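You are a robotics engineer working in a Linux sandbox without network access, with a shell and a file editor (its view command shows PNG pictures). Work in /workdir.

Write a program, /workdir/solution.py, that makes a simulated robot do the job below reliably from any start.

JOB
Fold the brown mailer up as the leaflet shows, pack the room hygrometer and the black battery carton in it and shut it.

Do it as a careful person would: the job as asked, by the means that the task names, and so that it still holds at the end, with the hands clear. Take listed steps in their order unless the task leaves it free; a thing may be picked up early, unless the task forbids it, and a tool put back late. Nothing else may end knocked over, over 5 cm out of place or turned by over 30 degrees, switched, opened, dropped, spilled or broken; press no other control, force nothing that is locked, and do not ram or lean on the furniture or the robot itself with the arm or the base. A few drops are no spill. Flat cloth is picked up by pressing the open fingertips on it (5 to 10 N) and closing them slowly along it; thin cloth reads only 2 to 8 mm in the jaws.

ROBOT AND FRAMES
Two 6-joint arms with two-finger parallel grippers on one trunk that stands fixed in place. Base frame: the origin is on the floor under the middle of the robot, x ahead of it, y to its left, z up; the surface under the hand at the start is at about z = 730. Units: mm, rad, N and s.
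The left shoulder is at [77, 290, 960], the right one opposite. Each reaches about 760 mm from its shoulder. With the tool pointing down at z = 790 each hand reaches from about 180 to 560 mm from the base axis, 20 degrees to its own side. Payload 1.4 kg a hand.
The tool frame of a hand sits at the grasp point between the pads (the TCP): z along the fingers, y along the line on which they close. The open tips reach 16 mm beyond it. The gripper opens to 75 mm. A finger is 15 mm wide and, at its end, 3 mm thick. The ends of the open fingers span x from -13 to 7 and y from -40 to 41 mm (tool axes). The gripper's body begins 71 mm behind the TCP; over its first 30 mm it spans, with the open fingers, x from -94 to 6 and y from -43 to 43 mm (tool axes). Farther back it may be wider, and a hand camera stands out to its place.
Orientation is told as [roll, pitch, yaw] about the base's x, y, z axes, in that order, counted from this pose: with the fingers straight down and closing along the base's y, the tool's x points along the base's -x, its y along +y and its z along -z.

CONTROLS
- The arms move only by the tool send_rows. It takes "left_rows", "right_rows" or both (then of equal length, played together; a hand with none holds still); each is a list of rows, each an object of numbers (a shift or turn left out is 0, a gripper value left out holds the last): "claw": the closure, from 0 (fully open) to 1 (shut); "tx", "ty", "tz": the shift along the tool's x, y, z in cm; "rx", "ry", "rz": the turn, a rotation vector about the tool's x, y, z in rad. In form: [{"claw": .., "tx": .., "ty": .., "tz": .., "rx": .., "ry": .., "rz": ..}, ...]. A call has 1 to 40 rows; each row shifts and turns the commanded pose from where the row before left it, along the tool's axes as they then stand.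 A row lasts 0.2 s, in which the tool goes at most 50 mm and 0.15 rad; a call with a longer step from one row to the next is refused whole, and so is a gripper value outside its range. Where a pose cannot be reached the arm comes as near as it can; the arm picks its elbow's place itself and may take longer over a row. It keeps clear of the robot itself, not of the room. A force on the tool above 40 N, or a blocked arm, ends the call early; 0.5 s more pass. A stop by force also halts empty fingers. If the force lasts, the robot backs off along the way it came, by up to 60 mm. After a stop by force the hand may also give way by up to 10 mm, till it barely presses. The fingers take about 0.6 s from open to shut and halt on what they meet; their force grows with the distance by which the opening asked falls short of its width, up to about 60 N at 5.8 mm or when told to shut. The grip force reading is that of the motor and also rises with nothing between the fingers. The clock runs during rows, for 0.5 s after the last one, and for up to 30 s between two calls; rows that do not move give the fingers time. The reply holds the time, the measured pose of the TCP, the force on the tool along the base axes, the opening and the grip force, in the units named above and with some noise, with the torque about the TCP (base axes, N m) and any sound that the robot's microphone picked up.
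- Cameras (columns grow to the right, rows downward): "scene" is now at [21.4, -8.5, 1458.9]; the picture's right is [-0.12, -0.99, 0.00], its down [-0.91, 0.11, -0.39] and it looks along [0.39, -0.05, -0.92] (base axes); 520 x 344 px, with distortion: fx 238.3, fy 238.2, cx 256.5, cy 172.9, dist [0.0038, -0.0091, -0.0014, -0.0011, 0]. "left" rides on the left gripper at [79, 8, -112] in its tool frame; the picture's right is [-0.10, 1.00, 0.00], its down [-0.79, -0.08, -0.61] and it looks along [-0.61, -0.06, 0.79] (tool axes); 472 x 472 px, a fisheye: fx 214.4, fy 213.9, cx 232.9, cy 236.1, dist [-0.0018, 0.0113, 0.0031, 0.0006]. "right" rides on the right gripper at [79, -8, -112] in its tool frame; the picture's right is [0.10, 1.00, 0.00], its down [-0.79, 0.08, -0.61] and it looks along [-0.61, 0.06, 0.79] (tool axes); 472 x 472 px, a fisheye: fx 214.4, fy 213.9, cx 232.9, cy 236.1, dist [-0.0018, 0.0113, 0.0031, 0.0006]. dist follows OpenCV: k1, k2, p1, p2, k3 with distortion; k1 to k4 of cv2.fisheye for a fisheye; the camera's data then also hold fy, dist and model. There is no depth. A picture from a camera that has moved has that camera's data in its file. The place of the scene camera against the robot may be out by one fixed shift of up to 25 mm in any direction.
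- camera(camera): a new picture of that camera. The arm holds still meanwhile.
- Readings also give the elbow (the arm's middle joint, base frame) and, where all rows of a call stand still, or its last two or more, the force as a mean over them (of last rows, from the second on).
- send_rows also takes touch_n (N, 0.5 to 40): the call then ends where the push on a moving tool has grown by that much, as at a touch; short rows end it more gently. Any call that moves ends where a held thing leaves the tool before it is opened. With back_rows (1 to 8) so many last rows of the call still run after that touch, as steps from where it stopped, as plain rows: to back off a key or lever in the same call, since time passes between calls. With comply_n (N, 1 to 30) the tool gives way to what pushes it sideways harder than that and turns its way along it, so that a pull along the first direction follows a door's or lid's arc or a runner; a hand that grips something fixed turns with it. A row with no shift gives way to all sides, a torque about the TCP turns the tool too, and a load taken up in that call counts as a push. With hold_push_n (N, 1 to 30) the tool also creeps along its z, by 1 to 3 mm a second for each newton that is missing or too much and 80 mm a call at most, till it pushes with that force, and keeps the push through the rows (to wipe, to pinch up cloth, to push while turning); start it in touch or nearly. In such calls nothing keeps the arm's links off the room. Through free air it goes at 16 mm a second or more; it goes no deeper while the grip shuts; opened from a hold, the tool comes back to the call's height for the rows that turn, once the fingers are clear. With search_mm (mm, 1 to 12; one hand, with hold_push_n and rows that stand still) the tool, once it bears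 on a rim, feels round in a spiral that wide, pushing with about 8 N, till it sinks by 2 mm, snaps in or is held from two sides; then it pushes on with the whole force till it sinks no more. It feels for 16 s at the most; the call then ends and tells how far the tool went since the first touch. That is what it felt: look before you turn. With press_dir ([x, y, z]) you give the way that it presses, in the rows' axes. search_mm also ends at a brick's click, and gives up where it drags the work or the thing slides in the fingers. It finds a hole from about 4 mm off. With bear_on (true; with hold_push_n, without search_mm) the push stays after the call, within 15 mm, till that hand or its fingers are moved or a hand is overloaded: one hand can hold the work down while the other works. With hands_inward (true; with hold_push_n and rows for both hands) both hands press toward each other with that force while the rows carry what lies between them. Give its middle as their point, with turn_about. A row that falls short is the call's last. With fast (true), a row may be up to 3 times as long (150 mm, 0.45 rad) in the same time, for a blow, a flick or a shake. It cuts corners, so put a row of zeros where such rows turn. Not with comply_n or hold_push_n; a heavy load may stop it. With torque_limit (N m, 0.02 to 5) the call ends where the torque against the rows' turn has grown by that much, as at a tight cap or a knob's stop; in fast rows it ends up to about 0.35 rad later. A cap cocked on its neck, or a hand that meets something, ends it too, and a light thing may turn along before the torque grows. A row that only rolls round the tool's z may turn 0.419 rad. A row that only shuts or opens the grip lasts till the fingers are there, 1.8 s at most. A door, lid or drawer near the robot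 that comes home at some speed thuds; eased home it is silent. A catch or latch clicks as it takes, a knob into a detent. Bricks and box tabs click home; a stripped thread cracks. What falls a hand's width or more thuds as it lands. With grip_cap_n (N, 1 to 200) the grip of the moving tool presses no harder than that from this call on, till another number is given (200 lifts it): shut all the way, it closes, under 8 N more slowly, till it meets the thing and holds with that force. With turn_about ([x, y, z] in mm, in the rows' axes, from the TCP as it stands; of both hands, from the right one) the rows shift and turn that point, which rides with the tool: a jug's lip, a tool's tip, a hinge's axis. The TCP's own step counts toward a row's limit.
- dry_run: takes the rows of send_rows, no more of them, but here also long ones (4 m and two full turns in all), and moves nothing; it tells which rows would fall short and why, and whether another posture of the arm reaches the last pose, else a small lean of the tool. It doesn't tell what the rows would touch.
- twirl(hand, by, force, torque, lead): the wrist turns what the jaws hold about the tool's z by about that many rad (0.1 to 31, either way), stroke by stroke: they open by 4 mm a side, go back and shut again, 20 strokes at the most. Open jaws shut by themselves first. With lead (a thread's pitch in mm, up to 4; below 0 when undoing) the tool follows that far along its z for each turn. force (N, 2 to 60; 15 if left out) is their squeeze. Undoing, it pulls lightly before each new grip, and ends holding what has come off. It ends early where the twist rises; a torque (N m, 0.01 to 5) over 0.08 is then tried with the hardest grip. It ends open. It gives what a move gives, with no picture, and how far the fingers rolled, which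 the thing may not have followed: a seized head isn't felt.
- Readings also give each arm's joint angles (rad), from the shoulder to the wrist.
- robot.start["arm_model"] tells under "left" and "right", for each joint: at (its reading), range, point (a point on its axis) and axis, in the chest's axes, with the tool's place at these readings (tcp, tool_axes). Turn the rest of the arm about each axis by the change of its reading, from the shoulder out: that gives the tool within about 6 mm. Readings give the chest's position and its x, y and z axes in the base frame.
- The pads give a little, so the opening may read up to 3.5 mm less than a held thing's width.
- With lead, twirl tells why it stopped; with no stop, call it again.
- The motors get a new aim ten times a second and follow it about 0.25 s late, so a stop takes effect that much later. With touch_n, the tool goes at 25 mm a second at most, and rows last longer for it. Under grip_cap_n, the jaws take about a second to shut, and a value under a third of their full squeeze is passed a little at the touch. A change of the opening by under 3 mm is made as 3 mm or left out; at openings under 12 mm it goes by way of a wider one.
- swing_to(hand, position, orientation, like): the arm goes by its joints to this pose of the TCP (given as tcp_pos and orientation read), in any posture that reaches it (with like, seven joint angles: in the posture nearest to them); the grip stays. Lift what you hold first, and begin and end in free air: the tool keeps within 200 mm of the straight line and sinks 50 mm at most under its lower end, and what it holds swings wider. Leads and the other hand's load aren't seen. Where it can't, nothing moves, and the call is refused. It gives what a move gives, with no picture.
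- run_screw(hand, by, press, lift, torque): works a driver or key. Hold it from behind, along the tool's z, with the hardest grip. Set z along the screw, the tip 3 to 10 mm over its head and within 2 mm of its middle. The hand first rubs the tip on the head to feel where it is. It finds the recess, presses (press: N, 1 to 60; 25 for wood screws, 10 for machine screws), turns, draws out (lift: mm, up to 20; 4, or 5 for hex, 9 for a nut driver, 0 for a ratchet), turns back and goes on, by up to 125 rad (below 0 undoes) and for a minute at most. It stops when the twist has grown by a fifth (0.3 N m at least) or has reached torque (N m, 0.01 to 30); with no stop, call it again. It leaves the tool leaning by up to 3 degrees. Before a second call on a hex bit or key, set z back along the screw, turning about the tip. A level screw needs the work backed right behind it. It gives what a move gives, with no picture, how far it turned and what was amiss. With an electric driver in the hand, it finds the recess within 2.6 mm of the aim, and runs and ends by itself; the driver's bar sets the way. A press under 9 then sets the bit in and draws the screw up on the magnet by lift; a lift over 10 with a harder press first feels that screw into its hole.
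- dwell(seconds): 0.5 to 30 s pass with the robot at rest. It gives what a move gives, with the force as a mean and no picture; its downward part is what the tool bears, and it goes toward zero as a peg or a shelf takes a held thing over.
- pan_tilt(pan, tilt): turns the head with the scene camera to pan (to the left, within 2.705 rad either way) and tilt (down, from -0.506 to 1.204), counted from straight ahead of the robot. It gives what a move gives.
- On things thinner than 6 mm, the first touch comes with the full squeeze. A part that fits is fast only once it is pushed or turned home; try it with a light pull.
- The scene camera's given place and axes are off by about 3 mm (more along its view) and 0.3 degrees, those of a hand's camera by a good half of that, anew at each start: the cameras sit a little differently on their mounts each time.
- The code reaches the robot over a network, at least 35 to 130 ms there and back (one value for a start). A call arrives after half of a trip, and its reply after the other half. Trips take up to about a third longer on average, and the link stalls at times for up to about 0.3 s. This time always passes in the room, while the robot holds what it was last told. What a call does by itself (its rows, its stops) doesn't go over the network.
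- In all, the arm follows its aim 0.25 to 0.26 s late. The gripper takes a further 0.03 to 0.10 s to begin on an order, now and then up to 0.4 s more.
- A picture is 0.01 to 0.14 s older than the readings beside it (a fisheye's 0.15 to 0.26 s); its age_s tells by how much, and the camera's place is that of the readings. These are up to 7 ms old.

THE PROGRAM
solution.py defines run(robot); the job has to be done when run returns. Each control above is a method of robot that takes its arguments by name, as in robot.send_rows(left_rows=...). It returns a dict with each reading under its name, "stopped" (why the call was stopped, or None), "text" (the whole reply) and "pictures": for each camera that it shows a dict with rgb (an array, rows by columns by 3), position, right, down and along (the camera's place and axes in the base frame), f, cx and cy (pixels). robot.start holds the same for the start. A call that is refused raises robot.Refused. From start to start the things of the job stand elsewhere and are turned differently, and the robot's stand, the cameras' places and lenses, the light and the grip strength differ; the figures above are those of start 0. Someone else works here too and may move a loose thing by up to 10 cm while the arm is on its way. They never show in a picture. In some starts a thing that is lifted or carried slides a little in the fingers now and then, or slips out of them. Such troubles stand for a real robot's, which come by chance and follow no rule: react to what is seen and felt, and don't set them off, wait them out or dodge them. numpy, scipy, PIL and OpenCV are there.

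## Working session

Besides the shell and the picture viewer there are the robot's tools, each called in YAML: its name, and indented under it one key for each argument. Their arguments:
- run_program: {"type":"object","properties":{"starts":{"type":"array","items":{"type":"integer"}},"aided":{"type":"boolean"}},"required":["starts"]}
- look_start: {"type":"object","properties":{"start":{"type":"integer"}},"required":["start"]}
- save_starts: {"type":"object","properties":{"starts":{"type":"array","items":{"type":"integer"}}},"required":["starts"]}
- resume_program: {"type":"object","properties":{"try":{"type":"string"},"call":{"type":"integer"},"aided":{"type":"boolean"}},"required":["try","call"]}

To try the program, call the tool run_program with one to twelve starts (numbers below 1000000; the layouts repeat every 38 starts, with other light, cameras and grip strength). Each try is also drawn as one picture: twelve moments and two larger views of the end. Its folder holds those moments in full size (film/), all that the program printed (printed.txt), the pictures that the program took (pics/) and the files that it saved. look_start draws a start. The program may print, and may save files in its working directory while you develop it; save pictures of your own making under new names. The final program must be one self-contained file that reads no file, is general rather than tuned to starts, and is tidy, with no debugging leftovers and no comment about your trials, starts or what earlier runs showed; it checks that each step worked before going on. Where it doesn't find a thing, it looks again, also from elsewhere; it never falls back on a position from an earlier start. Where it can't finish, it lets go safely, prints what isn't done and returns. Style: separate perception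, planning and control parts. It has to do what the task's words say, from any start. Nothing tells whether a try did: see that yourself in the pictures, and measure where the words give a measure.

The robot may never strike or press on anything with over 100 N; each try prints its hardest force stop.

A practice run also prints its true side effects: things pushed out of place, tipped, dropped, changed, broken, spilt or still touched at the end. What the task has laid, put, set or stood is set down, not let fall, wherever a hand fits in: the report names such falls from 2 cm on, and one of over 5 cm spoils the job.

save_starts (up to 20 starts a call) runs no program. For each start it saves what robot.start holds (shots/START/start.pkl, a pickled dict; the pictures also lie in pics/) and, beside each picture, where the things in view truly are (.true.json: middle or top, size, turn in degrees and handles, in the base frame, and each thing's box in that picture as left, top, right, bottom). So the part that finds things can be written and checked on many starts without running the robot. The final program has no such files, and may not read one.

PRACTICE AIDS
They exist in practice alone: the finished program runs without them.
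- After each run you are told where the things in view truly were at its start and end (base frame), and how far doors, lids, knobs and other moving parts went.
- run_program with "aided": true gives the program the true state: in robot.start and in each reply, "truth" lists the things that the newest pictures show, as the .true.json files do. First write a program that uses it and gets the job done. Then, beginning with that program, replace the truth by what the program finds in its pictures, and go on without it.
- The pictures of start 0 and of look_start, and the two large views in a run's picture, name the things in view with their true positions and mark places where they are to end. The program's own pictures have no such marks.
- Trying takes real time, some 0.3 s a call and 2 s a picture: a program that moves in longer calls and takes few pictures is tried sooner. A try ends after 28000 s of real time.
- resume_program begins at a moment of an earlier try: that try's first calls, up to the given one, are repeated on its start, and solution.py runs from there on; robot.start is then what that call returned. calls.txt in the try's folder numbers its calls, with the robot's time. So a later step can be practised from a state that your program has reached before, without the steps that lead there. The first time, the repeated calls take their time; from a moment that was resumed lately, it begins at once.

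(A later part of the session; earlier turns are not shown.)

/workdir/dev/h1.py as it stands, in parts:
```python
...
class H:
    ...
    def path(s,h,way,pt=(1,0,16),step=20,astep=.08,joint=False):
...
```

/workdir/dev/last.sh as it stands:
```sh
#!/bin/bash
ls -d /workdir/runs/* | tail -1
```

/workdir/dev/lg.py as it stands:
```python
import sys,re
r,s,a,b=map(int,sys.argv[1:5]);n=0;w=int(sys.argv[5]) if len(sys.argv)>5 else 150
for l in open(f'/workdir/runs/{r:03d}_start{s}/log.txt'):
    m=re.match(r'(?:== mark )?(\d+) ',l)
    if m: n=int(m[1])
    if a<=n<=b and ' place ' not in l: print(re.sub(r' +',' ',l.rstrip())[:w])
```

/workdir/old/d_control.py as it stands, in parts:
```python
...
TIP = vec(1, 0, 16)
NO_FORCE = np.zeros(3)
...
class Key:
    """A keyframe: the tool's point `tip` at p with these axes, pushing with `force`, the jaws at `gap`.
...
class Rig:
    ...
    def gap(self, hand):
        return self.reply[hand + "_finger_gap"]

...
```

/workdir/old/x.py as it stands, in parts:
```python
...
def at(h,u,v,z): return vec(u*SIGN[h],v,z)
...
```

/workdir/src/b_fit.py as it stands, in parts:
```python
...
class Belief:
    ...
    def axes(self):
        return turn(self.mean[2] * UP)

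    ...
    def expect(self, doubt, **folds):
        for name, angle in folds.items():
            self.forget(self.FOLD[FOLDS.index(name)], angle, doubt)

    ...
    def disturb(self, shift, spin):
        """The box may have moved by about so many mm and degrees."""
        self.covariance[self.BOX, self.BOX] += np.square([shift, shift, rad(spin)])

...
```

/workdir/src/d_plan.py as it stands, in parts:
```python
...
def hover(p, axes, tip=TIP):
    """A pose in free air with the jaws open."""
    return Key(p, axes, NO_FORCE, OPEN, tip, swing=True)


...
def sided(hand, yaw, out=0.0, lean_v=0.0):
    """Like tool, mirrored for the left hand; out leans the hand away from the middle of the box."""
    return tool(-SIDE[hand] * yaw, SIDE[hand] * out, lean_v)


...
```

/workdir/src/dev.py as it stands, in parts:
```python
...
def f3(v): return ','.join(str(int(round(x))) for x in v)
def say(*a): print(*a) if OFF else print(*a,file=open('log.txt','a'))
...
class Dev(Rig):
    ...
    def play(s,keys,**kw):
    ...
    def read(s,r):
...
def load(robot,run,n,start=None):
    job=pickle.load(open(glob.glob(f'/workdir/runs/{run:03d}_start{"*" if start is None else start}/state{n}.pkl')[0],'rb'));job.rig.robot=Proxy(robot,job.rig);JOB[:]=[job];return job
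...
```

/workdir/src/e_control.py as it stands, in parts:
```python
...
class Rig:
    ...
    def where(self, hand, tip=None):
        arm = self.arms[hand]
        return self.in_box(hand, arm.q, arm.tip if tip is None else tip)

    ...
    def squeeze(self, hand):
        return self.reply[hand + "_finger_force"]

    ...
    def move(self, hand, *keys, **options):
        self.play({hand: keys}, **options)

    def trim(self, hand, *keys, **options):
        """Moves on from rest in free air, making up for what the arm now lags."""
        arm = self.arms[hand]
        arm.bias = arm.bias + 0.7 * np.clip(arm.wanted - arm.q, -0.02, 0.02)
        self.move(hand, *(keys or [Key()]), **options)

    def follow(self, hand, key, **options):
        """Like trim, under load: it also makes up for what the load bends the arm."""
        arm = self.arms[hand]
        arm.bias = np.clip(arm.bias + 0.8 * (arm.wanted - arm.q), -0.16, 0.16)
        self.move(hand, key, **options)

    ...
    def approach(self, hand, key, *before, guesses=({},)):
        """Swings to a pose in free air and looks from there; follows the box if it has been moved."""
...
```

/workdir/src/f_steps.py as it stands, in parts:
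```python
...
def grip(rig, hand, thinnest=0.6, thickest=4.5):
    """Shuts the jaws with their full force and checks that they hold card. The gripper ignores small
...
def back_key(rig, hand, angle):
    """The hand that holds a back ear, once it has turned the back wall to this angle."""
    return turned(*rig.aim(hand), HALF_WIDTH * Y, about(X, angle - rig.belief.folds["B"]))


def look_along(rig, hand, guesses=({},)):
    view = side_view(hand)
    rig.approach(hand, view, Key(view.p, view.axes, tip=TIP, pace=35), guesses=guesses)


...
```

```bash
cd /workdir; cat > dev/x1.py <<'E'
import sys; sys.path.insert(0,'/workdir/src')
from dev import *
import dev
def quiet(f):
    old=dev.say;dev.say=lambda *a:None
    try: return f()
    finally: dev.say=old
def tip(rig,h):
    b=rig.belief.axes.T@(np.array(rig.tb['centre'])-rig.belief.origin);return f3(rig.where(h)[0]-b*vec(1,1,0))
def trial(rig,hand,v,lean,cap,B0,back,depth):
    holder=OTHER[hand];axes=sided(hand,0,0,lean);o=[f'v{v} lean{lean} cap{cap} B{B0} back{back} d{depth}:']
    def note(t): o.append(f"{t} {tip(rig,hand)} g{rig.gap(hand):.1f}/{rig.squeeze(hand):.0f} F{rig.ang['F']:.0f} B{rig.ang['B']:.0f} |")
    def go():
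        for _ in range(2):
            rig.belief.expect(2,B=rig.ang['B'])
            rig.move(holder,back_key(rig,holder,B0),rest=2)
        rig.move(hand,Key(at(hand,105,v,6+depth+15),axes,NO_FORCE,20,TIP),Key(at(hand,105,v,6+depth)),rest=2);rig.trim(hand)
        rig.move(hand,Key(gap=0),rest=8,grip_cap_n=cap);note('grip')
        low=rig.where(hand)[0]-depth*UP+back*Y
        keys={hand:[Key(low,force=-5*UP,rows=4)]}
        if B0<86:
            rig.belief.expect(2,B=rig.ang['B']);k=back_key(rig,holder,88);keys[holder]=[Key(k.p,k.axes,rows=4)]
        rig.play(keys,rest=2);note('pull')
        for _ in range(3):
            if rig.where(hand)[0][2]-low[2]>1.5: rig.follow(hand,Key(),rest=2)
        note('foll');grip(rig,hand,thickest=7);note('hard')
        rig.arms[hand].bias*=0
        rig.move(hand,Key(force=NO_FORCE,gap=20,rows=3),Key(at(hand,105,v,35)),rest=2)
    try: quiet(go)
    except Trouble as e: o.append(str(e)[:60])
    say(*o)
def start(job,hand):
    rig=job.rig;axes=sided(hand,0,0,22)
    quiet(lambda:(look_along(rig,hand),rig.approach(hand, hover(at(hand, 105, 0, 18) - 85 * axes[:, 2], axes)),rig.move(hand,Key(at(hand,105,0,45),gap=24))))
    return rig
E
cat > solution.py <<'E'
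import sys; sys.path.insert(0,'/workdir/dev')
from x1 import *
@guard
def run(robot):
    hand='left';rig=start(load(robot,103,113,27),hand)
    for a in [(0,22,6,78,0,12),(-5,22,6,88,5,12),(-5,22,6,78,5,12),(-9,22,6,88,5,12),(0,22,6,88,5,12),(-5,22,12,88,5,12),(-5,22,20,88,5,12),(-5,10,6,88,5,12),(-5,32,6,88,5,12),(-5,22,6,88,8,16),(-9,10,12,88,8,14)]:
        trial(rig,hand,*a)
E
```

```text
(no output)
```

resume_program:
  try: "103_start27"
  call: 113
  aided: true

```text
start 27: the program ran to its end; ended at 390 s after 103 calls; force stops 2, the hardest at 44 N; side effects: pk box is still touched; pk box right back ear is still touched; pk box lid is still touched; pk box left back ear is still touched; picture: runs/104_start27/film.png
truly, at the start (base frame, mm): brown mailer middle [376.0, 4.0, 731.0], turned -113.0 degrees; room hygrometer middle [303.0, 449.0, 740.0], turned -52.0 degrees; brown mailer inside top [380.0, 3.0, 733.0], turned -113.0 degrees; black battery carton middle [409.0, -296.0, 738.0], turned 21.0 degrees; brown mailer right outer wall middle [321.0, -124.0, 731.0], turned to 0.0 degrees (shut 90.0, open 0.0); brown mailer right wall top middle [307.0, -156.0, 731.0], turned to 0.0 degrees (shut 90.0, open 0.0); brown mailer right front ear middle [234.0, -81.0, 731.0], turned to -0.0 degrees (shut 90.0, open 0.0); brown mailer right inner wall middle [293.0, -188.0, 731.0], turned to 0.0 degrees (shut 90.0, open 0.0); brown mailer right back ear middle [412.0, -158.0, 731.0], turned to 0.0 degrees (shut 90.0, open 0.0); brown mailer front wall middle [286.0, 43.0, 731.0], turned to 0.0 degrees (shut 90.0, open 0.0); brown mailer back wall middle [466.0, -34.0, 731.0], turned to -0.0 degrees (shut 90.0, open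 0.0); brown mailer left front ear middle [340.0, 166.0, 731.0], turned to -0.0 degrees (shut 90.0, open 0.0); brown mailer right lid wing middle [509.0, -184.0, 731.0], turned to 0.0 degrees (shut 90.0, open 0.0); brown mailer left outer wall middle [431.0, 133.0, 731.0], turned to 0.0 degrees (shut 90.0, open 0.0); brown mailer lid middle [555.0, -72.0, 731.0], turned to 0.0 degrees (shut 90.0, open 0.0); brown mailer left wall top middle [445.0, 165.0, 731.0], turned to 0.0 degrees (shut 90.0, open 0.0)
truly, at the end (base frame, mm): brown mailer middle [399.0, 1.0, 731.0], turned -95.0 degrees; brown mailer inside top [403.0, 1.0, 733.0], turned -95.0 degrees; black battery carton middle [409.0, -297.0, 738.0], turned 20.0 degrees; brown mailer right back ear middle [427.0, -106.0, 763.0], turned to 91.1 degrees (shut 90.0, open 0.0); brown mailer left front ear middle [358.0, 125.0, 769.0], turned to 60.5 degrees (shut 90.0, open 0.0); brown mailer right outer wall middle [386.0, -138.0, 732.0], turned to -0.0 degrees (shut 90.0, open 0.0); brown mailer left outer wall middle [412.0, 140.0, 731.0], turned to 0.0 degrees (shut 90.0, open 0.0); brown mailer right front ear middle [341.0, -99.0, 770.0], turned to 90.6 degrees (shut 90.0, open 0.0); brown mailer left back ear middle [446.0, 102.0, 763.0], turned to 90.8 degrees (shut 90.0, open 0.0); brown mailer right wall top middle [383.0, -173.0, 732.0], turned to 0.8 degrees (shut 90.0, open 0.0); brown mailer left wall top middle [415.0, 175.0, 732.0], turned to 0.1 degrees (shut 90.0, open 0.0); brown mailer front wall middle [322.0, 8.0, 761.0], turned to 70.6 degrees (shut 90.0, open 0.0); brown mailer right inner wall middle [380.0, -207.0, 732.0], turned to 0.0 degrees (shut 90.0, open 0.0); brown mailer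 right lid wing middle [465.0, -126.0, 860.0], turned to 1.2 degrees (shut 90.0, open 0.0); brown mailer back wall middle [466.0, -5.0, 763.0], turned to 87.9 degrees (shut 90.0, open 0.0); brown mailer left inner wall middle [418.0, 209.0, 732.0], turned to 0.0 degrees (shut 90.0, open 0.0)
truly, parts that move: brown mailer right outer wall turns from 90 (shut) to 0 (open) degrees: 0 at the start, 0 to 2.2 on the way, -0 at the end; brown mailer right wall top turns from 90 (shut) to 0 (open) degrees: 0 at the start, 0 to 2.9 on the way, 0.8 at the end; brown mailer right front ear turns from 90 (shut) to 0 (open) degrees: -0 at the start, -5.9 to 172 on the way, 90.6 at the end; brown mailer right inner wall turns from 90 (shut) to 0 (open) degrees: 0 at the start, 0 to 0 on the way, 0 at the end; brown mailer right back ear turns from 90 (shut) to 0 (open) degrees: 0 at the start, 0 to 171.5 on the way, 91.1 at the end; brown mailer front wall turns from 90 (shut) to 0 (open) degrees: 0 at the start, 0 to 139 on the way, 70.6 at the end; brown mailer back wall turns from 90 (shut) to 0 (open) degrees: -0 at the start, -0.2 to 90.5 on the way, 87.9 at the end; brown mailer left front ear turns from 90 (shut) to 0 (open) degrees: -0 at the start, -5.9 to 172 on the way, 60.5 at the end
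```

```bash
cd /workdir; cat $(sh dev/last.sh)/log.txt | cut -c1-220; grep -A16 'mark.*clamp_ears' runs/103_start12/log.txt | grep 'clamp_ears\|grip\|LOOK\|!!' | cut -c1-150 | head -50
```

```text
v0 lean22 cap6 B78 back0 d12: grip -106,-3,18 g2.8/10 F78 B78 | pull -107,-8,5 g2.8/5 F81 B88 | foll -107,-8,5 g2.8/5 F81 B88 | hard -106,-8,5 g2.2/59 F81 B88 |
v-5 lean22 cap6 B88 back5 d12: grip -105,-9,17 g2.8/10 F78 B88 | pull -102,-6,7 g3.4/7 F82 B88 | foll -105,-6,5 g3.1/6 F80 B88 | hard -105,-6,5 g2.2/60 F80 B88 |
v-5 lean22 cap6 B78 back5 d12: grip -104,-15,16 g2.5/9 F78 B78 | pull -106,-15,4 g2.8/6 F85 B86 | foll -106,-15,4 g2.8/6 F85 B86 | hard -106,-15,4 g1.9/59 F85 B86 |
v-9 lean22 cap6 B88 back5 d12: grip -105,-18,16 g2.8/10 F78 B88 | pull -107,-16,5 g2.8/5 F89 B88 | foll -107,-16,5 g2.8/5 F89 B88 | hard -106,-16,5 g1.9/59 F89 B88 |
v0 lean22 cap6 B88 back5 d12: grip -104,-8,17 g2.8/10 F78 B88 | pull -101,-7,6 g3.4/8 F83 B88 | foll -103,-6,5 g3.1/6 F85 B88 | hard -104,-6,5 g2.2/59 F85 B88 |
v-5 lean22 cap12 B88 back5 d12: grip -105,-14,17 g2.5/14 F78 B88 | pull -106,-11,9 g2.5/14 F85 B88 | foll -106,-10,5 g2.8/16 F89 B88 | hard -106,-10,5 g2.2/59 F89 B88 |
v-5 lean22 cap20 B88 back5 d12: grip -106,-13,17 g2.5/22 F78 B88 | pull -106,-12,8 g2.5/24 F86 B88 | foll -107,-11,5 g2.5/24 F89 B88 | hard -107,-11,5 g2.2/59 F89 B88 |
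v-5 lean10 cap6 B88 back5 d12: grip -89,-10,30 g0.0/1 F78 B88 | pull -78,-6,28 g0.0/2 F78 B89 | foll -79,-7,27 g0.0/3 F78 B89 | the left hand missed its grip
v-5 lean32 cap6 B88 back5 d12: grip -118,-14,7 g0.0/23 F71 B90 | pull -123,-16,1 g0.0/23 F71 B90 | stopped in row 4 (left hand): the force on the tool passed i
v-5 lean22 cap6 B88 back8 d16: grip -100,-25,21 g0.0/0 F71 B88 | pull -103,-28,4 g0.0/0 F71 B88 | foll -103,-28,4 g0.0/0 F71 B88 | the left hand missed its grip
v-9 lean10 cap12 B88 back8 d14: grip -100,-27,18 g0.0/24 F71 B88 | pull -101,-28,3 g0.0/24 F71 B88 | foll -101,-28,3 g0.0/24 F71 B88 | the left hand missed its grip
END 216 ro=-0 rt=1 rfe=91 ri=0 rbe=91 F=71 B=88 lfe=60 rw=1 lo=0 L=0 lt=0 li=0 lbe=91 lw=1 T=-1
== mark 175   clamp_ears 347,22,-91 t387
177 LOOK l q0.64 c3 n83 tip -159,-19,120 box3,6,1,y0  B~76(78) rbe~94(94)
178 clamp_ears:326 l -105,-35,97 e0,-3,0 F0,0,2 g75 box3,6,1,y0   
179 LOOK l q0.67 c6 n101 tip -112,-34,97 box-1,5,1,y-0 
180 clamp_ears:328 l -104,-1,19 e1,-1,0 F-2,-2,1 g30 box-1,5,1,y-0   
181 clamp_ears:329 l -104,1,19 e1,1,0 F0,-1,2 g30 box-1,5,1,y-0   
182 grip_lightl:26 l -103,2,19 e2,2,0 F-1,-1,2 g2/30 box-1,5,1,y-0 lbe=93 lfe=92  
183 grip_lightl:29 l -103,2,19 e2,2,0 F0,-1,0 g14 box-1,5,1,y-0 lbe=88  
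184 grip_lightl:26 l -103,2,19 e2,2,0 F0,-2,2 g2/10 box-1,5,1,y1 lbe=94  
185 clamp_ears:332 l -103,-3,5 e-1,-5,-3 F0,-2,7 g3/6 r 99,31,27 e-4,7,1 r2,2,-2 F2,-3,12 g2/60 box-1,6,1,y1 B=91 F=81 lbe=92 rbe=96  
186 grip:17 l -103,-3,5 e-1,-5,-3 F0,-2,8 g2/32 box-1,7,1,y1   
187 grip:18 l -103,-3,5 e0,-5,-3 F-1,-1,9 g2/60 box-1,7,1,y1   
188 clamp_ears:337 l -103,-3,4 e0,-5,-3 F0,-1,10 g2/60 box-1,7,1,y1   
191 LOOK r q0.57 c5 n81 s34,10,5,32 tip 158,-25,113 box0,5,1,y1  F~84(81) B~90(91)
== mark 213   clamp_ears 346,17,-90 t473
215 LOOK r q0.59 c2 n88 tip 168,-15,118 box-1,6,1,y0  B~82(82) rt~2(1)/0.3 ri~-1(-0)/0.6 lbe~91(95) lt~3(0)/0.0 li~-1(0)/0.0
217 LOOK r q0.58 c5 n91 tip 169,-12,118 box-1,8,2,y-2  B~70(70)/0.0 rt~2(1)/0.4 ri~-2(-0)/0.6 lt~3(0)/0.0 li~-1(0)/0.3
218 clamp_ears:326 r 106,-36,95 e1,-3,-2 F3,-2,0 g75 box-1,8,2,y-2   
219 LOOK r q0.62 c6 n108 tip 108,-36,95 box0,7,2,y-1  rt~3(1)/0.2 ri~-2(-0)/0.7 lt~3(0)/0.2 li~-1(0)/0.7
220 clamp_ears:328 r 106,1,25 e1,1,0 F1,-2,1 g30 box0,7,2,y-1   
221 clamp_ears:329 r 104,1,25 e-1,1,0 F3,-2,0 g30 box0,7,2,y-1   
222 grip_lightl:26 r 102,2,26 e-3,2,1 F2,-1,2 g0/3 box0,7,2,y-1   
223 clamp_ears:332 r 77,-1,17 e-25,-3,9 r0,5,2 F-3,-4,13 g2/8 l -98,27,32 e2,6,5 F1,0,7 g2/59 box0,7,1,y1 B=83 F=82 rbe=112 rfe=117  
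224 clamp_ears:335 r 82,2,16 e-20,-1,8 r0,4,1 F-5,-6,15 g2/8 box3,9,1,y2 lbe=94  
225 clamp_ears:335 r 84,2,15 e-18,0,7 r0,4,1 F-6,-8,17 g2/9 box3,9,1,y2   
226 clamp_ears:335 r 85,2,15 e-17,0,7 r0,3,1 F-6,-8,19 g2/8 box3,9,1,y2   
227 grip:17 r 85,2,15 e-17,0,7 r0,3,1 F-8,-8,20 g2/34 box3,9,1,y2   
228 grip:18 r 85,2,15 e-17,0,7 r0,3,1 F-7,-10,19 g2/60 box3,9,1,y2   
229 clamp_ears:337 r 86,1,14 e-17,-2,5 r0,3,2 F-7,-8,23 g2/61 box3,9,1,y2   
== mark 256   clamp_ears 371,0,-101 t562
258 LOOK r q0.53 c6 n89 tip 168,-8,121 box-3,7,1,y-1  B~86(86) rfe~92(78) rt~4(1)/0.4 ri~-4(-0)/0.6 lbe~93(95) lfe~92(83) lt~5(0)/0.0 li~-1(0)/0.0
260 LOOK r q0.55 c4 n97 tip 169,-7,121 box-3,9,2,y-2  B~69(70)/0.3 rfe~92(78) rt~4(1)/0.4 ri~-5(-0)/0.6 lfe~92(83) lt~5(0)/0.1 li~-1(0)/0.5
261 clamp_ears:326 r 107,-35,95 e2,-3,-2 F4,-1,0 g75 box-3,9,2,y-2   
262 LOOK r q0.59 c5 n111 tip 108,-36,95 box-3,8,2,y-1  rfe~92(78) rt~4(1)/0.2 ri~-5(-0)/0.7 lfe~92(83) lt~5(0)/0.3 li~-2(0)/0.7
263 clamp_ears:328 r 106,2,26 e1,2,0 F2,-1,1 g30 box-3,8,2,y-1   
264 clamp_ears:329 r 103,1,27 e-2,1,1 F0,1,0 g30 box-3,8,2,y-1   
265 grip_lightl:26 r 104,0,26 e-1,0,-1 F-1,1,0 g1/41 box-3,8,1,y-1 rfe=88  
266 grip_lightl:29 r 104,0,25 e-1,0,-1 F1,-1,0 g14 box-3,8,2,y-1   
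267 grip_lightl:26 r 104,0,26 e-1,0,-1 F0,1,0 g2/10 box-3,8,2,y-1   
268 clamp_ears:332 r 79,0,12 e-25,0,6 r1,5,1 F-2,-2,8 g3/8 l -99,27,29 e1,2,2 F0,-1,8 g2/60 box-3,5,1,y1 B=85 F=85 lbe=95 rbe=112 rfe=113  
269 clamp_ears:335 r 104,0,4 e0,0,-2 F-1,-1,9 g3/2 box-3,5,1,y1 F=88 rbe=91 rfe=91  
270 grip:17 r 104,0,4 e1,0,-2 F-2,-2,9 g2/32 box-3,5,1,y1   
271 grip:18 r 104,0,4 e1,0,-2 F-2,-1,9 g2/60 box-3,5,1,y1   
272 clamp_ears:337 r 104,0,4 e1,-1,-2 F-3,-1,12 g2/60 box-3,5,1,y1   
== mark 306   clamp_ears 374,5,-105 t668
308 LOOK r q0.58 c4 n87 tip 168,-10,120 box-3,6,1,y-0  B~87(86) rt~1(1)/0.4 ri~-1(-0)/0.6 lbe~93(95) lfe~92(83) lt~7(-0)/0.0 li~-3(-0)/0.0
310 LOOK r q0.59 c3 n94 tip 169,-9,119 box-3,9,2,y-1  B~71(71)/0.3 rt~1(1)/0.4 ri~-1(-0)/0.6 lfe~92(83) lt~7(-0)/0.1 li~-3(-0)/0.3
311 clamp_ears:326 r 107,-33,96 e3,-1,-1 F3,-1,-1 g75 box-3,9,2,y-1   
312 LOOK r q0.60 c6 n113 tip 110,-34,95 box-2,8,2,y-1  rt~2(1)/0.2 ri~-2(-0)/0.7 lfe~92(83) lt~7(-0)/0.4 li~-4(-0)/0.7
313 clamp_ears:328 r 108,-1,22 e3,-1,-2 F1,-2,1 g30 box-2,8,2,y-1   
```

```bash
cd /workdir; python3 - <<'E'
s=open('dev/x1.py').read()
s=s[:s.index('def trial')]+'''def trial(rig,hand,v,cap,back,push,depth=13,lean=22):
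    holder=OTHER[hand];axes=sided(hand,0,0,lean);o=[f'v{v} cap{cap} back{back} push{push}:']
    def note(t): o.append(f"{t} {f3(rig.where(hand)[0])} g{rig.gap(hand):.1f}/{rig.squeeze(hand):.0f} F{rig.ang['F']:.0f} B{rig.ang['B']:.0f} |")
    def go():
        for _ in range(2):
            rig.belief.expect(2,B=rig.ang['B'])
            rig.move(holder,back_key(rig,holder,88),rest=2)
        rig.belief.disturb(4,2)
        rig.approach(hand, hover(at(hand, 105, 0, 18) - 85 * axes[:, 2], axes))
        rig.trim(hand,Key(at(hand,105,v,6+depth),gap=30),rest=2);rig.trim(hand)
        rig.move(hand,Key(gap=0),rest=8,grip_cap_n=cap);note('grip')
        low=rig.where(hand)[0]-depth*UP+back*Y
        rig.move(hand,Key(low,force=push*Y-7*UP,rows=4),rest=2);note('pull')
        for _ in range(3):
            if norm((rig.where(hand)[0]-low)[1:])>2: rig.follow(hand,Key(),rest=2)
        note('foll');grip(rig,hand,thickest=7)
        rig.move(holder,Key(force=NO_FORCE,gap=14,rows=3),rest=8);note('free')
        rig.move(holder,Key(gap=0,rows=2),rest=3,grip_cap_n=200);grip(rig,holder);rig.move(holder,Key(force=-8*UP))
        rig.arms[hand].bias*=0
        rig.move(hand,Key(force=NO_FORCE,gap=30,rows=3),Key(at(hand, 105, 0, 18) - 85 * axes[:, 2]),rest=2)
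    try: quiet(go)
    except Trouble as e: o.append(str(e)[:60])
    say(*o)
def start(job,hand):
    rig=job.rig;quiet(lambda:look_along(rig,hand));return rig
'''
open('dev/x1.py','w').write(s)
E
cat > solution.py <<'E'
import sys; sys.path.insert(0,'/workdir/dev')
from x1 import *
@guard
def run(robot):
    hand='left';rig=start(load(robot,103,113,27),hand)
    for a in [(-8,14,6,2),(-5,14,6,2),(-2,14,5,2),(2,14,4,0),(-2,22,5,2),(-8,8,8,3),(-11,14,9,3),(-11,8,9,3),(-14,14,9,3),(-17,14,9,3)]:
        trial(rig,hand,*a)
E
```

```text
(no output)
```

resume_program:
  try: "103_start27"
  call: 113
  aided: true

```text
start 27: the program ran to its end; ended at 469 s after 150 calls; force stops 1, the hardest at 54 N; side effects: pk box is still touched; pk box left front ear is still touched; pk box right front ear is still touched; picture: runs/105_start27/film.png
truly, at the start (base frame, mm): brown mailer middle [376.0, 4.0, 731.0], turned -113.0 degrees; room hygrometer middle [303.0, 449.0, 740.0], turned -52.0 degrees; brown mailer inside top [380.0, 3.0, 733.0], turned -113.0 degrees; black battery carton middle [409.0, -296.0, 738.0], turned 21.0 degrees; brown mailer right outer wall middle [321.0, -124.0, 731.0], turned to 0.0 degrees (shut 90.0, open 0.0); brown mailer right wall top middle [307.0, -156.0, 731.0], turned to 0.0 degrees (shut 90.0, open 0.0); brown mailer right front ear middle [234.0, -81.0, 731.0], turned to -0.0 degrees (shut 90.0, open 0.0); brown mailer right inner wall middle [293.0, -188.0, 731.0], turned to 0.0 degrees (shut 90.0, open 0.0); brown mailer right back ear middle [412.0, -158.0, 731.0], turned to 0.0 degrees (shut 90.0, open 0.0); brown mailer front wall middle [286.0, 43.0, 731.0], turned to 0.0 degrees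 (shut 90.0, open 0.0); brown mailer back wall middle [466.0, -34.0, 731.0], turned to -0.0 degrees (shut 90.0, open 0.0); brown mailer left front ear middle [340.0, 166.0, 731.0], turned to -0.0 degrees (shut 90.0, open 0.0); brown mailer right lid wing middle [509.0, -184.0, 731.0], turned to 0.0 degrees (shut 90.0, open 0.0); brown mailer left outer wall middle [431.0, 133.0, 731.0], turned to 0.0 degrees (shut 90.0, open 0.0); brown mailer lid middle [555.0, -72.0, 731.0], turned to 0.0 degrees (shut 90.0, open 0.0); brown mailer left wall top middle [445.0, 165.0, 731.0], turned to 0.0 degrees (shut 90.0, open 0.0)
truly, at the end (base frame, mm): brown mailer middle [422.0, -6.0, 732.0], turned -92.0 degrees; brown mailer inside top [426.0, -6.0, 733.0], turned -92.0 degrees; black battery carton middle [409.0, -297.0, 738.0], turned 20.0 degrees; brown mailer left front ear middle [390.0, 100.0, 761.0], turned to 89.8 degrees (shut 90.0, open 0.0); brown mailer left outer wall middle [427.0, 134.0, 732.0], turned to 0.0 degrees (shut 90.0, open 0.0); brown mailer right outer wall middle [417.0, -146.0, 732.0], turned to 0.0 degrees (shut 90.0, open 0.0); brown mailer right front ear middle [375.0, -128.0, 761.0], turned to 51.6 degrees (shut 90.0, open 0.0); brown mailer right back ear middle [487.0, -114.0, 774.0], turned to 89.3 degrees (shut 90.0, open 0.0); brown mailer left wall top middle [428.0, 169.0, 732.0], turned to 0.0 degrees (shut 90.0, open 0.0); brown mailer left back ear middle [495.0, 97.0, 774.0], turned to 89.8 degrees (shut 90.0, open 0.0); brown mailer right wall top middle [416.0, -181.0, 732.0], turned to 0.8 degrees (shut 90.0, open 0.0); brown mailer left inner wall middle [429.0, 203.0, 732.0], turned to 0.0 degrees (shut 90.0, open 0.0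); brown mailer front wall middle [356.0, -4.0, 763.0], turned to 91.4 degrees (shut 90.0, open 0.0); brown mailer right inner wall middle [414.0, -215.0, 732.0], turned to 0.0 degrees (shut 90.0, open 0.0); brown mailer back wall middle [512.0, -9.0, 753.0], turned to 42.0 degrees (shut 90.0, open 0.0); brown mailer right lid wing middle [580.0, -132.0, 818.0], turned to 1.2 degrees (shut 90.0, open 0.0)
truly, parts that move: brown mailer right outer wall turns from 90 (shut) to 0 (open) degrees: 0 at the start, 0 to 0.3 on the way, 0 at the end; brown mailer right wall top turns from 90 (shut) to 0 (open) degrees: 0 at the start, 0 to 0.9 on the way, 0.8 at the end; brown mailer right front ear turns from 90 (shut) to 0 (open) degrees: -0 at the start, -0 to 95.5 on the way, 51.6 at the end; brown mailer right inner wall turns from 90 (shut) to 0 (open) degrees: 0 at the start, 0 to 0 on the way, 0 at the end; brown mailer right back ear turns from 90 (shut) to 0 (open) degrees: 0 at the start, 0 to 96.4 on the way, 89.3 at the end; brown mailer front wall turns from 90 (shut) to 0 (open) degrees: 0 at the start, 0 to 92 on the way, 91.4 at the end; brown mailer back wall turns from 90 (shut) to 0 (open) degrees: -0 at the start, -0 to 91 on the way, 42 at the end; brown mailer left front ear turns from 90 (shut) to 0 (open) degrees: -0 at the start, -0 to 99.5 on the way, 89.8 at the end
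```

```bash
cd /workdir; cat $(sh dev/last.sh)/log.txt | cut -c1-220
```

```text
v-8 cap14 back6 push2: grip -104,-6,20 g2.5/14 F78 B88 | pull -103,-4,13 g2.8/16 F85 B88 | foll -105,-2,6 g2.5/15 F88 B89 | free -105,0,6 g2.2/59 F88 B88 |
v-5 cap14 back6 push2: grip -105,-4,19 g2.2/21 F78 B88 | pull -101,-3,14 g2.8/24 F82 B88 | foll -104,0,7 g2.8/23 F89 B89 | free -104,4,5 g2.2/59 F89 B90 |
v-2 cap14 back5 push2: grip -104,-2,19 g2.5/14 F78 B88 | pull -101,-1,14 g2.8/17 F81 B88 | foll -106,2,4 g3.1/10 F80 B88 | free -106,2,4 g2.2/59 F80 B88 |
v2 cap14 back4 push0: grip -105,2,18 g2.8/13 F78 B88 | pull -105,2,13 g3.1/14 F78 B88 | foll -106,4,4 g2.8/13 F78 B88 | free -106,5,4 g2.2/59 F78 B88 |
v-2 cap22 back5 push2: grip -104,-1,19 g2.5/23 F78 B88 | pull -101,-1,16 g2.5/24 F80 B88 | foll -100,2,8 g3.1/25 F87 B89 | free -97,11,7 g2.8/59 F89 B89 |
v-8 cap8 back8 push3: grip -105,-6,20 g2.5/9 F78 B88 | pull -107,-1,8 g2.8/11 F89 B88 | foll -106,0,6 g2.8/11 F88 B88 | free -106,0,6 g2.2/59 F92 B88 |
v-11 cap14 back9 push3: grip -106,-11,19 g2.5/11 F78 B88 | pull -107,-6,5 g2.8/12 F92 B88 | foll -107,-5,5 g2.8/12 F92 B88 | free -107,-4,5 g1.9/59 F92 B88 |
v-11 cap8 back9 push3: grip -105,-9,19 g2.8/9 F78 B88 | pull -108,1,5 g2.8/9 F92 B88 | foll -108,1,5 g2.8/9 F92 B88 | free -108,2,5 g2.2/60 F92 B88 |
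v-14 cap14 back9 push3: grip -107,-15,17 g2.5/25 F78 B89 | pull -108,-10,4 g2.5/24 F91 B89 | foll -108,-10,4 g2.5/25 F91 B90 | free -108,-10,4 g1.9/59 F91 B42 | the right hand missed its grip
v-17 cap14 back9 push3: stopped in row 13 (right hand): the force on the tool passed
END 263 ro=0 rt=1 rfe=52 ri=0 rbe=89 F=91 B=42 lfe=90 rw=1 lo=0 L=0 lt=0 li=0 lbe=90 lw=1 T=-1
```

```bash
cd /workdir; grep -h 'press_front.*F=' runs/103_*/log.txt | cut -c1-130; grep '== mark' runs/103_start16/log.txt | cut -c9-40 | tr '\n' ';'; echo; n=$(grep -m1 'mark.*clamp_ears' runs/103_start16/log.txt | awk '{print $3}'); python3 dev/lg.py 103 16 $((n+5)) $((n+48)) 160
```

```text
98 press_front:211 r 72,-28,-1 e2,2,-3 F1,-2,18 g56 box4,6,1,y0 F=99  
99 press_front:214 r 74,-43,-1 e4,-12,-4 F2,-17,22 g12 box4,6,1,y0 F=132  
100 press_front:216 r 69,-22,83 e-1,2,1 F0,0,-2 g73 box3,13,2,y0 F=75  
105 press_front:211 r 70,-27,0 e0,-1,-3 F0,-3,19 g56 box3,6,1,y0 F=98  
106 press_front:214 r 70,-44,6 e0,-18,3 r-5,0,1 F1,0,2 g15 box4,13,1,y1 F=122  ['stopped in row 10 (right hand): the held thing le
107 press_front:216 r 71,-17,77 e1,2,-6 F0,0,-2 g74 box4,15,2,y1 F=76  
87 press_front:211 l -70,-28,1 e0,3,-1 F-1,-3,19 g55 box4,9,1,y0 F=96  
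88 press_front:214 l -70,-35,1 e0,-5,-2 F0,-7,18 g11/5 box4,9,2,y0 F=134  
89 press_front:216 l -70,-21,84 e0,2,2 F0,0,-1 g73 box3,10,2,y0 F=76  
94 press_front:211 l -72,-21,1 e-2,4,-1 F-1,-2,19 g55 box3,8,1,y0 F=103  
95 press_front:214 l -72,-32,3 e-2,-7,0 F1,-7,18 g13/7 box3,7,1,y0 F=138 lfe=-4 rfe=-4  
96 press_front:216 l -66,-15,83 e4,3,1 F0,1,-2 g74 box3,8,2,y0 F=80 lfe=-1 rfe=-1  
43 press_front:211 r 72,-26,1 e2,5,-2 F0,-1,19 g55 box-3,2,1,y-1 F=103  
44 press_front:214 r 73,-36,2 e3,-4,-1 F0,-7,18 g13/8 box-3,2,1,y-1 F=139 lfe=-6 rfe=-6  
45 press_front:216 r 68,-23,86 e-2,1,3 F0,1,-2 g73 box-4,3,2,y0 F=78 lfe=0 rfe=0  
251 press_front:211 l -72,-34,4 e-2,-2,1 F0,-2,20 g55 box-2,11,1,y0 F=89  
252 press_front:214 l -72,-39,4 e-2,-6,1 F1,-5,17 g12 box-2,11,1,y0 F=130  
253 press_front:216 l -69,-25,83 e1,1,0 F0,0,-1 g73 box-2,11,2,y0 F=74  
267 press_front:211 l -72,-25,3 e-2,2,0 F0,-1,19 g55 box-3,3,1,y0 F=104  
268 press_front:214 l -74,-40,4 e-4,-13,1 r-3,1,-1 F0,-8,18 g15/7 box-3,3,1,y0 F=136 lfe=-2 rfe=-2  
269 press_front:216 l -70,-21,84 e0,-1,1 F-1,-1,-1 g73 box-2,4,2,y0 F=78  
0 survey 0,0,0 t0;3 raise_front 407,52,-199 t3;31   pinch_front 361,36,-94 t61;44   pinch_front 370,36,-94 t86;55   pinch_front 374,33,-95 t109;69   pinch_front 373,34,-95 t139;83 set_front 373,37,-96 t169;84   press_front 373,37,-96 t171;91   press_front 373,37,-96 t186;97 first_ears 371,37,-96 t199;122 second_ears 377,40,-96 t246;147 first_wall 379,42,-96 t297;161   clamp_ears 384,33,-95 t330;177   roll_wall 381,38,-96 t363;192   seat_wall 381,38,-96 t390;252 first_wall 387,35,-96 t503;259   clamp_ears 387,35,-97 t516;292 first_wall 398,-14,-91 t583;299   clamp_ears 399,-13,-91 t59;319   roll_wall 400,-16,-89 t632;335   seat_wall 401,-16,-89 t660;372 second_wall 405,-18,-90 t724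;376   roll_wall 407,-17,-89 t730;391   seat_wall 405,-17,-89 t756;427 second_wall 400,-17,-89 t832;431   roll_wall 401,-17,-89 t840;446   seat_wall 401,-17,-89 t865;482 second_wall 399,-18,-89 t941;486   roll_wall 402,-18,-89 t949;501   seat_wall 402,-18,-89 t975;537 second_wall 398,-20,-89 t105;541   roll_wall 399,-19,-89 t106;556   seat_wall 399,-19,-89 t108;
166 clamp_ears:328 r 104,-1,16 e-1,-1,-1 F1,-2,1 g30 box1,5,1,y0
167 clamp_ears:329 r 103,2,17 e-2,2,0 F-3,0,-1 g30 box1,5,1,y0
168 grip_lightl:26 r 103,2,17 e-2,2,0 F0,0,0 g3/28 box1,5,1,y0 rbe=92 rfe=92
169 grip_lightl:29 r 103,2,17 e-2,2,0 F-1,0,-1 g14 box1,5,1,y0 rbe=87 rfe=90
170 grip_lightl:26 r 102,2,17 e-3,2,0 F-2,2,-1 g3/9 box1,5,1,y0 rbe=92 rfe=92
171 clamp_ears:332 r 105,-2,6 e3,-4,-2 F0,-1,6 g3/5 l -99,22,27 e3,-3,0 r-1,-3,1 F-1,0,8 g2/58 box1,4,1,y0 B=87 rbe=90 rfe=89
172 grip:17 r 105,-2,6 e3,-4,-2 F2,-2,9 g3/32 box1,4,1,y0
173 grip:18 r 105,-2,6 e3,-4,-2 F1,-2,8 g2/58 box1,4,1,y0
174 clamp_ears:337 r 105,-3,6 e2,-5,-2 F1,-2,11 g2/58 box1,4,1,y0
175 let_go:35 l -101,-11,88 e-3,0,2 F0,2,-1 g75 box1,5,1,y0 F=82 lbe=90
176 look_along:306 l -158,-21,120 e2,-1,-1 F0,-4,0 g75 box1,5,1,y0
177 LOOK l q0.70 c4 n65 s51,26,17,50 tip -155,-20,121 box2,5,1,y0 F~83(82) B~87(87)
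== mark 177 roll_wall 381,38,-96 t363
178 reach_under:229 l -261,-9,52 e1,-1,-2 F2,-3,1 g75 box2,5,1,y0 L=-2
179 LOOK l q0.67 c2 n65 tip -259,-8,54 box3,6,1,y0
180 reach_under:230 l -265,-6,45 e0,2,0 F1,-1,1 g0/40 box3,6,1,y0
181 reach_under:232 l -268,-9,22 e2,-1,0 F2,-3,1 g0/40 box3,6,1,y0
182 reach_under:233 r 109,-1,7 e4,-3,-1 F-3,1,4 g2/58 box6,7,14,y-1,t7 ro=7
183 reach_under:234 l -218,-6,22 e-3,2,11 F-6,1,4 g0/40 box10,9,14,y-1,t6 [ometer -255,-17,10,y88]
184 reach_under:235 r 109,-1,5 e5,-3,-2 F5,-3,11 g2/57 box10,10,1,y-2 li=6 lo=12 lt=7 rbe=92 rfe=92 ro=1 [ometer -251,-15,10,y87]
185 roll_wall:364 r 107,2,5 e4,0,-2 F7,-3,11 g3/58 box9,12,1,y-1
186 roll_wall:366 l -179,-7,95 e2,1,2 F-2,4,-2 g11 box8,13,1,y-1 li=8 lo=45 lt=9
187 roll_wall:366 l -81,-13,113 e2,-5,0 F-3,0,3 g64 box8,13,1,y-1 li=13 lo=90 lt=15
188 roll_wall:366 l -55,-13,69 e0,-5,-8 F0,1,3 g75 box8,13,1,y-1 li=20 lo=88 lt=74
189 roll_wall:366 l -56,-12,46 e0,-4,-3 F-1,0,0 g62 box8,13,1,y-1 li=52 lt=72
190 roll_wall:366 l -65,-8,31 e5,0,3 F0,0,0 g42 box7,13,1,y-1 lfe=89 li=75 lt=68
191 roll_wall:366 l -84,-7,23 e8,1,6 F-1,-4,3 g17/3 box6,13,1,y-1 li=105 lt=65
192 roll_wall:368 r 104,3,5 e1,1,-2 F-2,4,6 g2/58 box7,13,1,y-1
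== mark 192 seat_wall 381,38,-96 t390
193 seat_wall:375 l -93,-7,21 e7,1,3 F0,-3,1 g28 box7,13,1,y-1 li=101 lt=63
194 set_height:352 r 105,4,6 e1,1,4 F1,0,2 g2/58 box6,13,1,y-1
195 set_height:356 r 106,3,4 e1,1,6 F1,-2,12 g2/58 box6,13,1,y-1
196 set_height:356 r 106,4,4 e2,1,8 F2,-3,13 g2/58 box6,13,1,y-1
197 set_height:356 r 106,4,4 e2,1,10 F2,-4,15 g2/58 box6,13,1,y-1
198 set_height:356 r 106,4,4 e2,1,11 F2,-4,16 g2/58 box6,13,1,y-1
199 set_height:356 r 106,3,4 e1,1,13 F2,-4,17 g2/58 box6,13,1,y-1
200 seat_wall:380 l -98,-6,21 e7,2,3 F3,2,0 g9/37 box6,13,1,y-1 li=115 lo=90 lt=65 rbe=94 rfe=94
201 seat_wall:383 l -96,-7,21 e2,-1,1 F-1,-3,-1 g9/36 box6,13,2,y-1
202 seat_wall:385 l -96,-7,23 e2,-1,2 F-1,-3,0 g9/29 box6,13,1,y-1
203 seat_wall:388 l -97,-8,22 e1,-1,1 F0,1,12 g9/29 box6,13,1,y-1
204 seat_wall:388 l -97,-9,21 e1,-2,0 F-1,0,18 g9/29 box6,13,1,y-1
205 seat_wall:388 l -98,-9,20 e0,-3,0 F-1,-1,24 g9/29 box6,13,1,y-1
206 set_height:352 r 104,6,5 e0,1,4 F2,-2,3 g2/58 box6,13,1,y-1
207 set_height:356 r 105,5,3 e1,0,7 F4,-5,14 g2/59 box6,13,1,y-1
208 set_height:356 r 104,5,3 e0,0,9 F3,-4,15 g2/57 box6,13,1,y-1
209 set_height:356 r 104,5,3 e0,0,11 F3,-5,16 g2/58 box6,13,1,y-1
```

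```bash
cd /workdir; python3 dev/lg.py 103 16 366 404 150; echo; python3 dev/lg.py 103 16 417 446 150
```

```text
366 seat_wall:385 r 106,-4,22 e1,2,2 F0,-1,0 g9/12 box5,10,2,y-2
367 seat_wall:388 r 106,-5,19 e1,0,-1 F1,-3,13 g9/12 box5,10,1,y-2
368 seat_wall:388 r 105,-7,17 e1,-1,-3 F-1,-1,17 g9/12 box5,10,1,y-2 ri=102 rt=78
369 seat_wall:388 r 106,-9,14 e1,-4,-5 F-2,-1,22 g9/32 box5,10,1,y-2 ri=100 rt=80 ['heard: click, click']
370 leave_wall:404 r 106,-6,111 e1,2,1 F0,1,-2 g75 box5,10,1,y-2
371 LOOK r q0.73 c2 n38 tip 106,-8,111 box3,6,1,y-1 lo~91(12) lt~81(15)/0.0 li~99(68)/0.0
372 let_go:35 l -99,-33,95 e-1,-1,0 F-1,0,-2 g75 box-1,6,1,y-1 lbe=90 lfe=89
== mark 372 second_wall 405,-18,-90 t724
373 hold_wall:397 r 106,-43,102 e1,-1,-1 F-2,3,-1 g75 box-1,6,1,y-1
374 LOOK r q0.67 c5 n49 tip 108,-46,101 box0,4,1,y-2 lo~91(12) lt~81(15)/0.0 li~99(68)/0.5
375 hold_wall:398 r 103,-9,12 e-1,-1,-2 F0,-2,0 g9/58 box-1,3,2,y-1
376 hold_wall:400 r 104,-10,10 e-1,-2,-4 F0,-1,8 g9/58 box-1,2,2,y-1
== mark 376 roll_wall 407,-17,-89 t730
377 reach_under:229 l -260,-9,52 e-3,-2,-3 F0,0,2 g75 box-1,2,2,y-1 li=54 lt=12
378 LOOK l q0.52 c5 n34 tip -262,-5,51 box-1,4,2,y-1 lo~91(11) lt~81(12)/0.0 li~99(54)/0.0
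379 reach_under:230 l -264,-8,44 e1,0,-1 F0,0,2 g0/40 box-1,4,2,y-1
380 reach_under:232 l -268,-10,21 e2,-2,-1 F1,-2,1 g0/40 box-1,4,2,y-1
381 reach_under:233 r 106,-8,12 e0,-1,-2 F-1,1,1 g9/58 box2,4,17,y-1,t8
382 reach_under:234 l -213,-10,12 e2,-2,1 F-1,1,0 g0/40 box2,4,17,y0,t8
383 reach_under:235 r 105,-10,10 e0,-2,-4 F1,-4,9 g9/58 box1,4,2,y-1
384 roll_wall:364 r 103,-11,10 e0,-3,-4 F4,-5,12 g9/58 box1,4,1,y-1
385 roll_wall:366 l -176,-11,95 e5,-3,2 F0,-1,-1 g11 box1,4,1,y-1
386 roll_wall:366 l -78,-18,109 e5,-10,-4 F0,-2,1 g64 box1,4,1,y-1 F=88
387 roll_wall:366 l -61,-21,58 e-6,-13,-19 r-3,3,0 F0,0,2 g75 box1,4,1,y-1 lo=4
388 roll_wall:366 l -61,-17,37 e-5,-9,-11 F1,0,-1 g62 box1,4,1,y-1 lo=10
389 roll_wall:366 l -72,-11,25 e-2,-3,-3 F-1,-2,2 g41 box1,4,1,y-1
390 roll_wall:366 l -89,-9,16 e3,-1,-2 F-3,-3,1 g18 box1,4,1,y-1
391 roll_wall:368 r 104,-9,11 e0,-1,-3 F-2,3,6 g9/58 box0,4,2,y-1
== mark 391 seat_wall 405,-17,-89 t756
392 seat_wall:375 l -98,-10,16 e2,-2,-2 F-1,-1,1 g28 box0,3,2,y0
393 seat_wall:380 l -102,-12,14 e2,-4,-4 F2,1,-1 g2/57 box0,3,2,y0 lfe=92
394 seat_wall:383 l -101,-14,12 e2,-1,-2 F0,2,4 g3/9 box0,3,1,y0
395 seat_wall:388 l -101,-14,9 e1,-2,-5 F-1,2,7 g3/10 box0,3,1,y0 F=90
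396 seat_wall:388 l -102,-15,7 e1,-3,-7 F0,1,14 g3/10 box0,3,1,y0
397 seat_wall:388 l -103,-17,3 e0,-5,-11 F0,2,17 g3/10 box0,3,1,y0
398 seat_wall:380 l -102,-11,14 e2,-3,-4 F1,0,0 g2/58 box0,3,2,y0
399 seat_wall:383 l -101,-13,13 e2,-2,-1 F0,1,2 g3/10 box0,3,2,y0
400 seat_wall:388 l -101,-14,12 e1,-3,-2 F-1,0,11 g3/10 box0,3,1,y0
401 seat_wall:388 l -101,-15,10 e1,-4,-4 F-1,0,17 g3/10 box0,3,1,y0
402 seat_wall:388 l -102,-17,3 e0,-6,-11 F1,1,18 g3/10 box0,3,1,y0
403 seat_wall:380 l -102,-11,14 e2,-3,-4 F0,0,0 g2/58 box0,3,2,y0
404 seat_wall:383 l -102,-12,13 e1,-1,-1 F-1,2,6 g3/9 box0,3,1,y0

417 let_go:35 r 105,-28,69 e1,1,-1 F-2,3,-1 g75 box0,3,1,y0 rt=78
418 rise:51 r 104,-26,111 e0,2,1 F1,0,-2 g75 box0,3,1,y0
419 <lambda>:54 r 461,-141,239 e1,-1,-2 F-2,-2,-2 g75 box0,3,1,y0
420 <lambda>:54 r 450,-145,227 e-10,-6,-14 F0,0,1 g75 box0,3,1,y0
421 LOOK s q0.74 c2 n90 at 403,-17,-89 box0,5,1,y0 F~84(91) ro~89(90)/0.0 rt~82(78)/0.0 ri~98(101)/0.5 lo~90(11)/0.0 lt~87(12)/0.0 li~76(54)/0.4
422 overlook:73 l -107,-105,210 e4,-3,0 F-1,-4,-1 g75 box0,5,1,y0 lo=12
423 LOOK l q0.63 c1 n74 s35,41,41,40,42 tip -105,-103,210 box2,6,1,y1 F~84(91) ro~89(90)/0.4 rt~82(78)/0.0 ri~98(101)/0.6 lo~45(12)/0.4 lt~45(12)/0.0 
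424 take_stock:91 l -495,-129,238 e1,-1,-2 F2,-2,-2 g75 box2,6,1,y1
425 overlook:73 r 108,-104,208 e-1,-2,-2 F0,1,2 g75 box2,6,1,y1
426 LOOK r q0.63 c4 n82 s41,25,26,27,31 tip 106,-102,208 box0,8,1,y0 [spacer -566,90,13,y-1] F~84(91) ro~92(90)/0.7 rt~82(78)/0.0 ri~98(101)/0.3 lo~44
427 take_stock:91 r 464,-139,240 e1,-3,0 F-2,-1,-1 g75 box0,8,1,y0 [spacer -565,178,13,y-1]
== mark 427 second_wall 400,-17,-89 t832
428 hold_wall:397 r 105,-45,101 e1,-3,-1 F0,0,3 g75 box0,8,1,y0
429 LOOK r q0.49 c4 n76 tip 106,-48,100 box0,7,1,y0 F~84(91) rt~81(78)/0.0 ri~97(101)/0.0 lo~43(12) lt~47(12)/0.0 li~48(54)/0.1
430 hold_wall:398 r 103,-8,12 e-1,0,-2 F0,-2,2 g9/58 box0,7,2,y0 ri=102
431 hold_wall:400 r 103,-10,11 e-1,-2,-3 F-2,1,11 g9/58 box0,7,2,y0
== mark 431 roll_wall 401,-17,-89 t840
432 reach_under:229 l -262,-11,52 e-2,-3,-3 F-1,0,2 g75 box0,7,2,y0
433 LOOK l q0.40 c1 n32 tip -262,-10,51 box0,7,2,y0 F~84(91) rt~81(79)/0.0 ri~97(102)/0.0 lo~43(12) lt~47(12)/0.0 li~48(54)/0.1
434 reach_under:230 l -263,-10,44 e2,-2,-1 F1,-1,1 g0/44 box0,7,2,y0
435 reach_under:232 l -269,-8,23 e1,0,1 F1,-2,2 g0/44 box0,7,2,y0
436 reach_under:233 r 107,-9,13 e0,-1,-2 F-2,2,2 g9/58 box3,8,18,y-1,t9
437 reach_under:234 l -212,-10,13 e4,-2,2 F-1,1,-1 g0/44 box2,7,18,y-1,t9
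438 reach_under:235 r 105,-11,11 e0,-3,-3 F2,-4,9 g9/58 box2,6,2,y0
439 roll_wall:364 r 104,-12,11 e0,-3,-3 F4,-5,12 g9/58 box2,6,2,y0
440 roll_wall:366 l -175,-9,99 e6,-1,6 F0,-1,-3 g10 box2,6,1,y0
441 roll_wall:366 l -78,-16,112 e5,-8,-1 F-2,-3,1 g64 box2,6,1,y0
442 roll_wall:366 l -60,-20,58 e-5,-12,-18 r-2,3,0 F1,0,2 g75 box2,6,1,y0 lo=4
443 roll_wall:366 l -62,-15,38 e-6,-7,-11 F0,0,-2 g62 box2,6,1,y0 lo=11
444 roll_wall:366 l -71,-9,27 e-1,-1,-1 F-2,-2,1 g41 box2,6,1,y0
445 roll_wall:366 l -88,-7,19 e4,1,1 F-2,-3,1 g18 box2,6,1,y0
446 roll_wall:368 r 106,-10,12 e1,-2,-2 F-2,3,7 g9/58 box2,6,2,y0
== mark 446 seat_wall 401,-17,-89 t865
```

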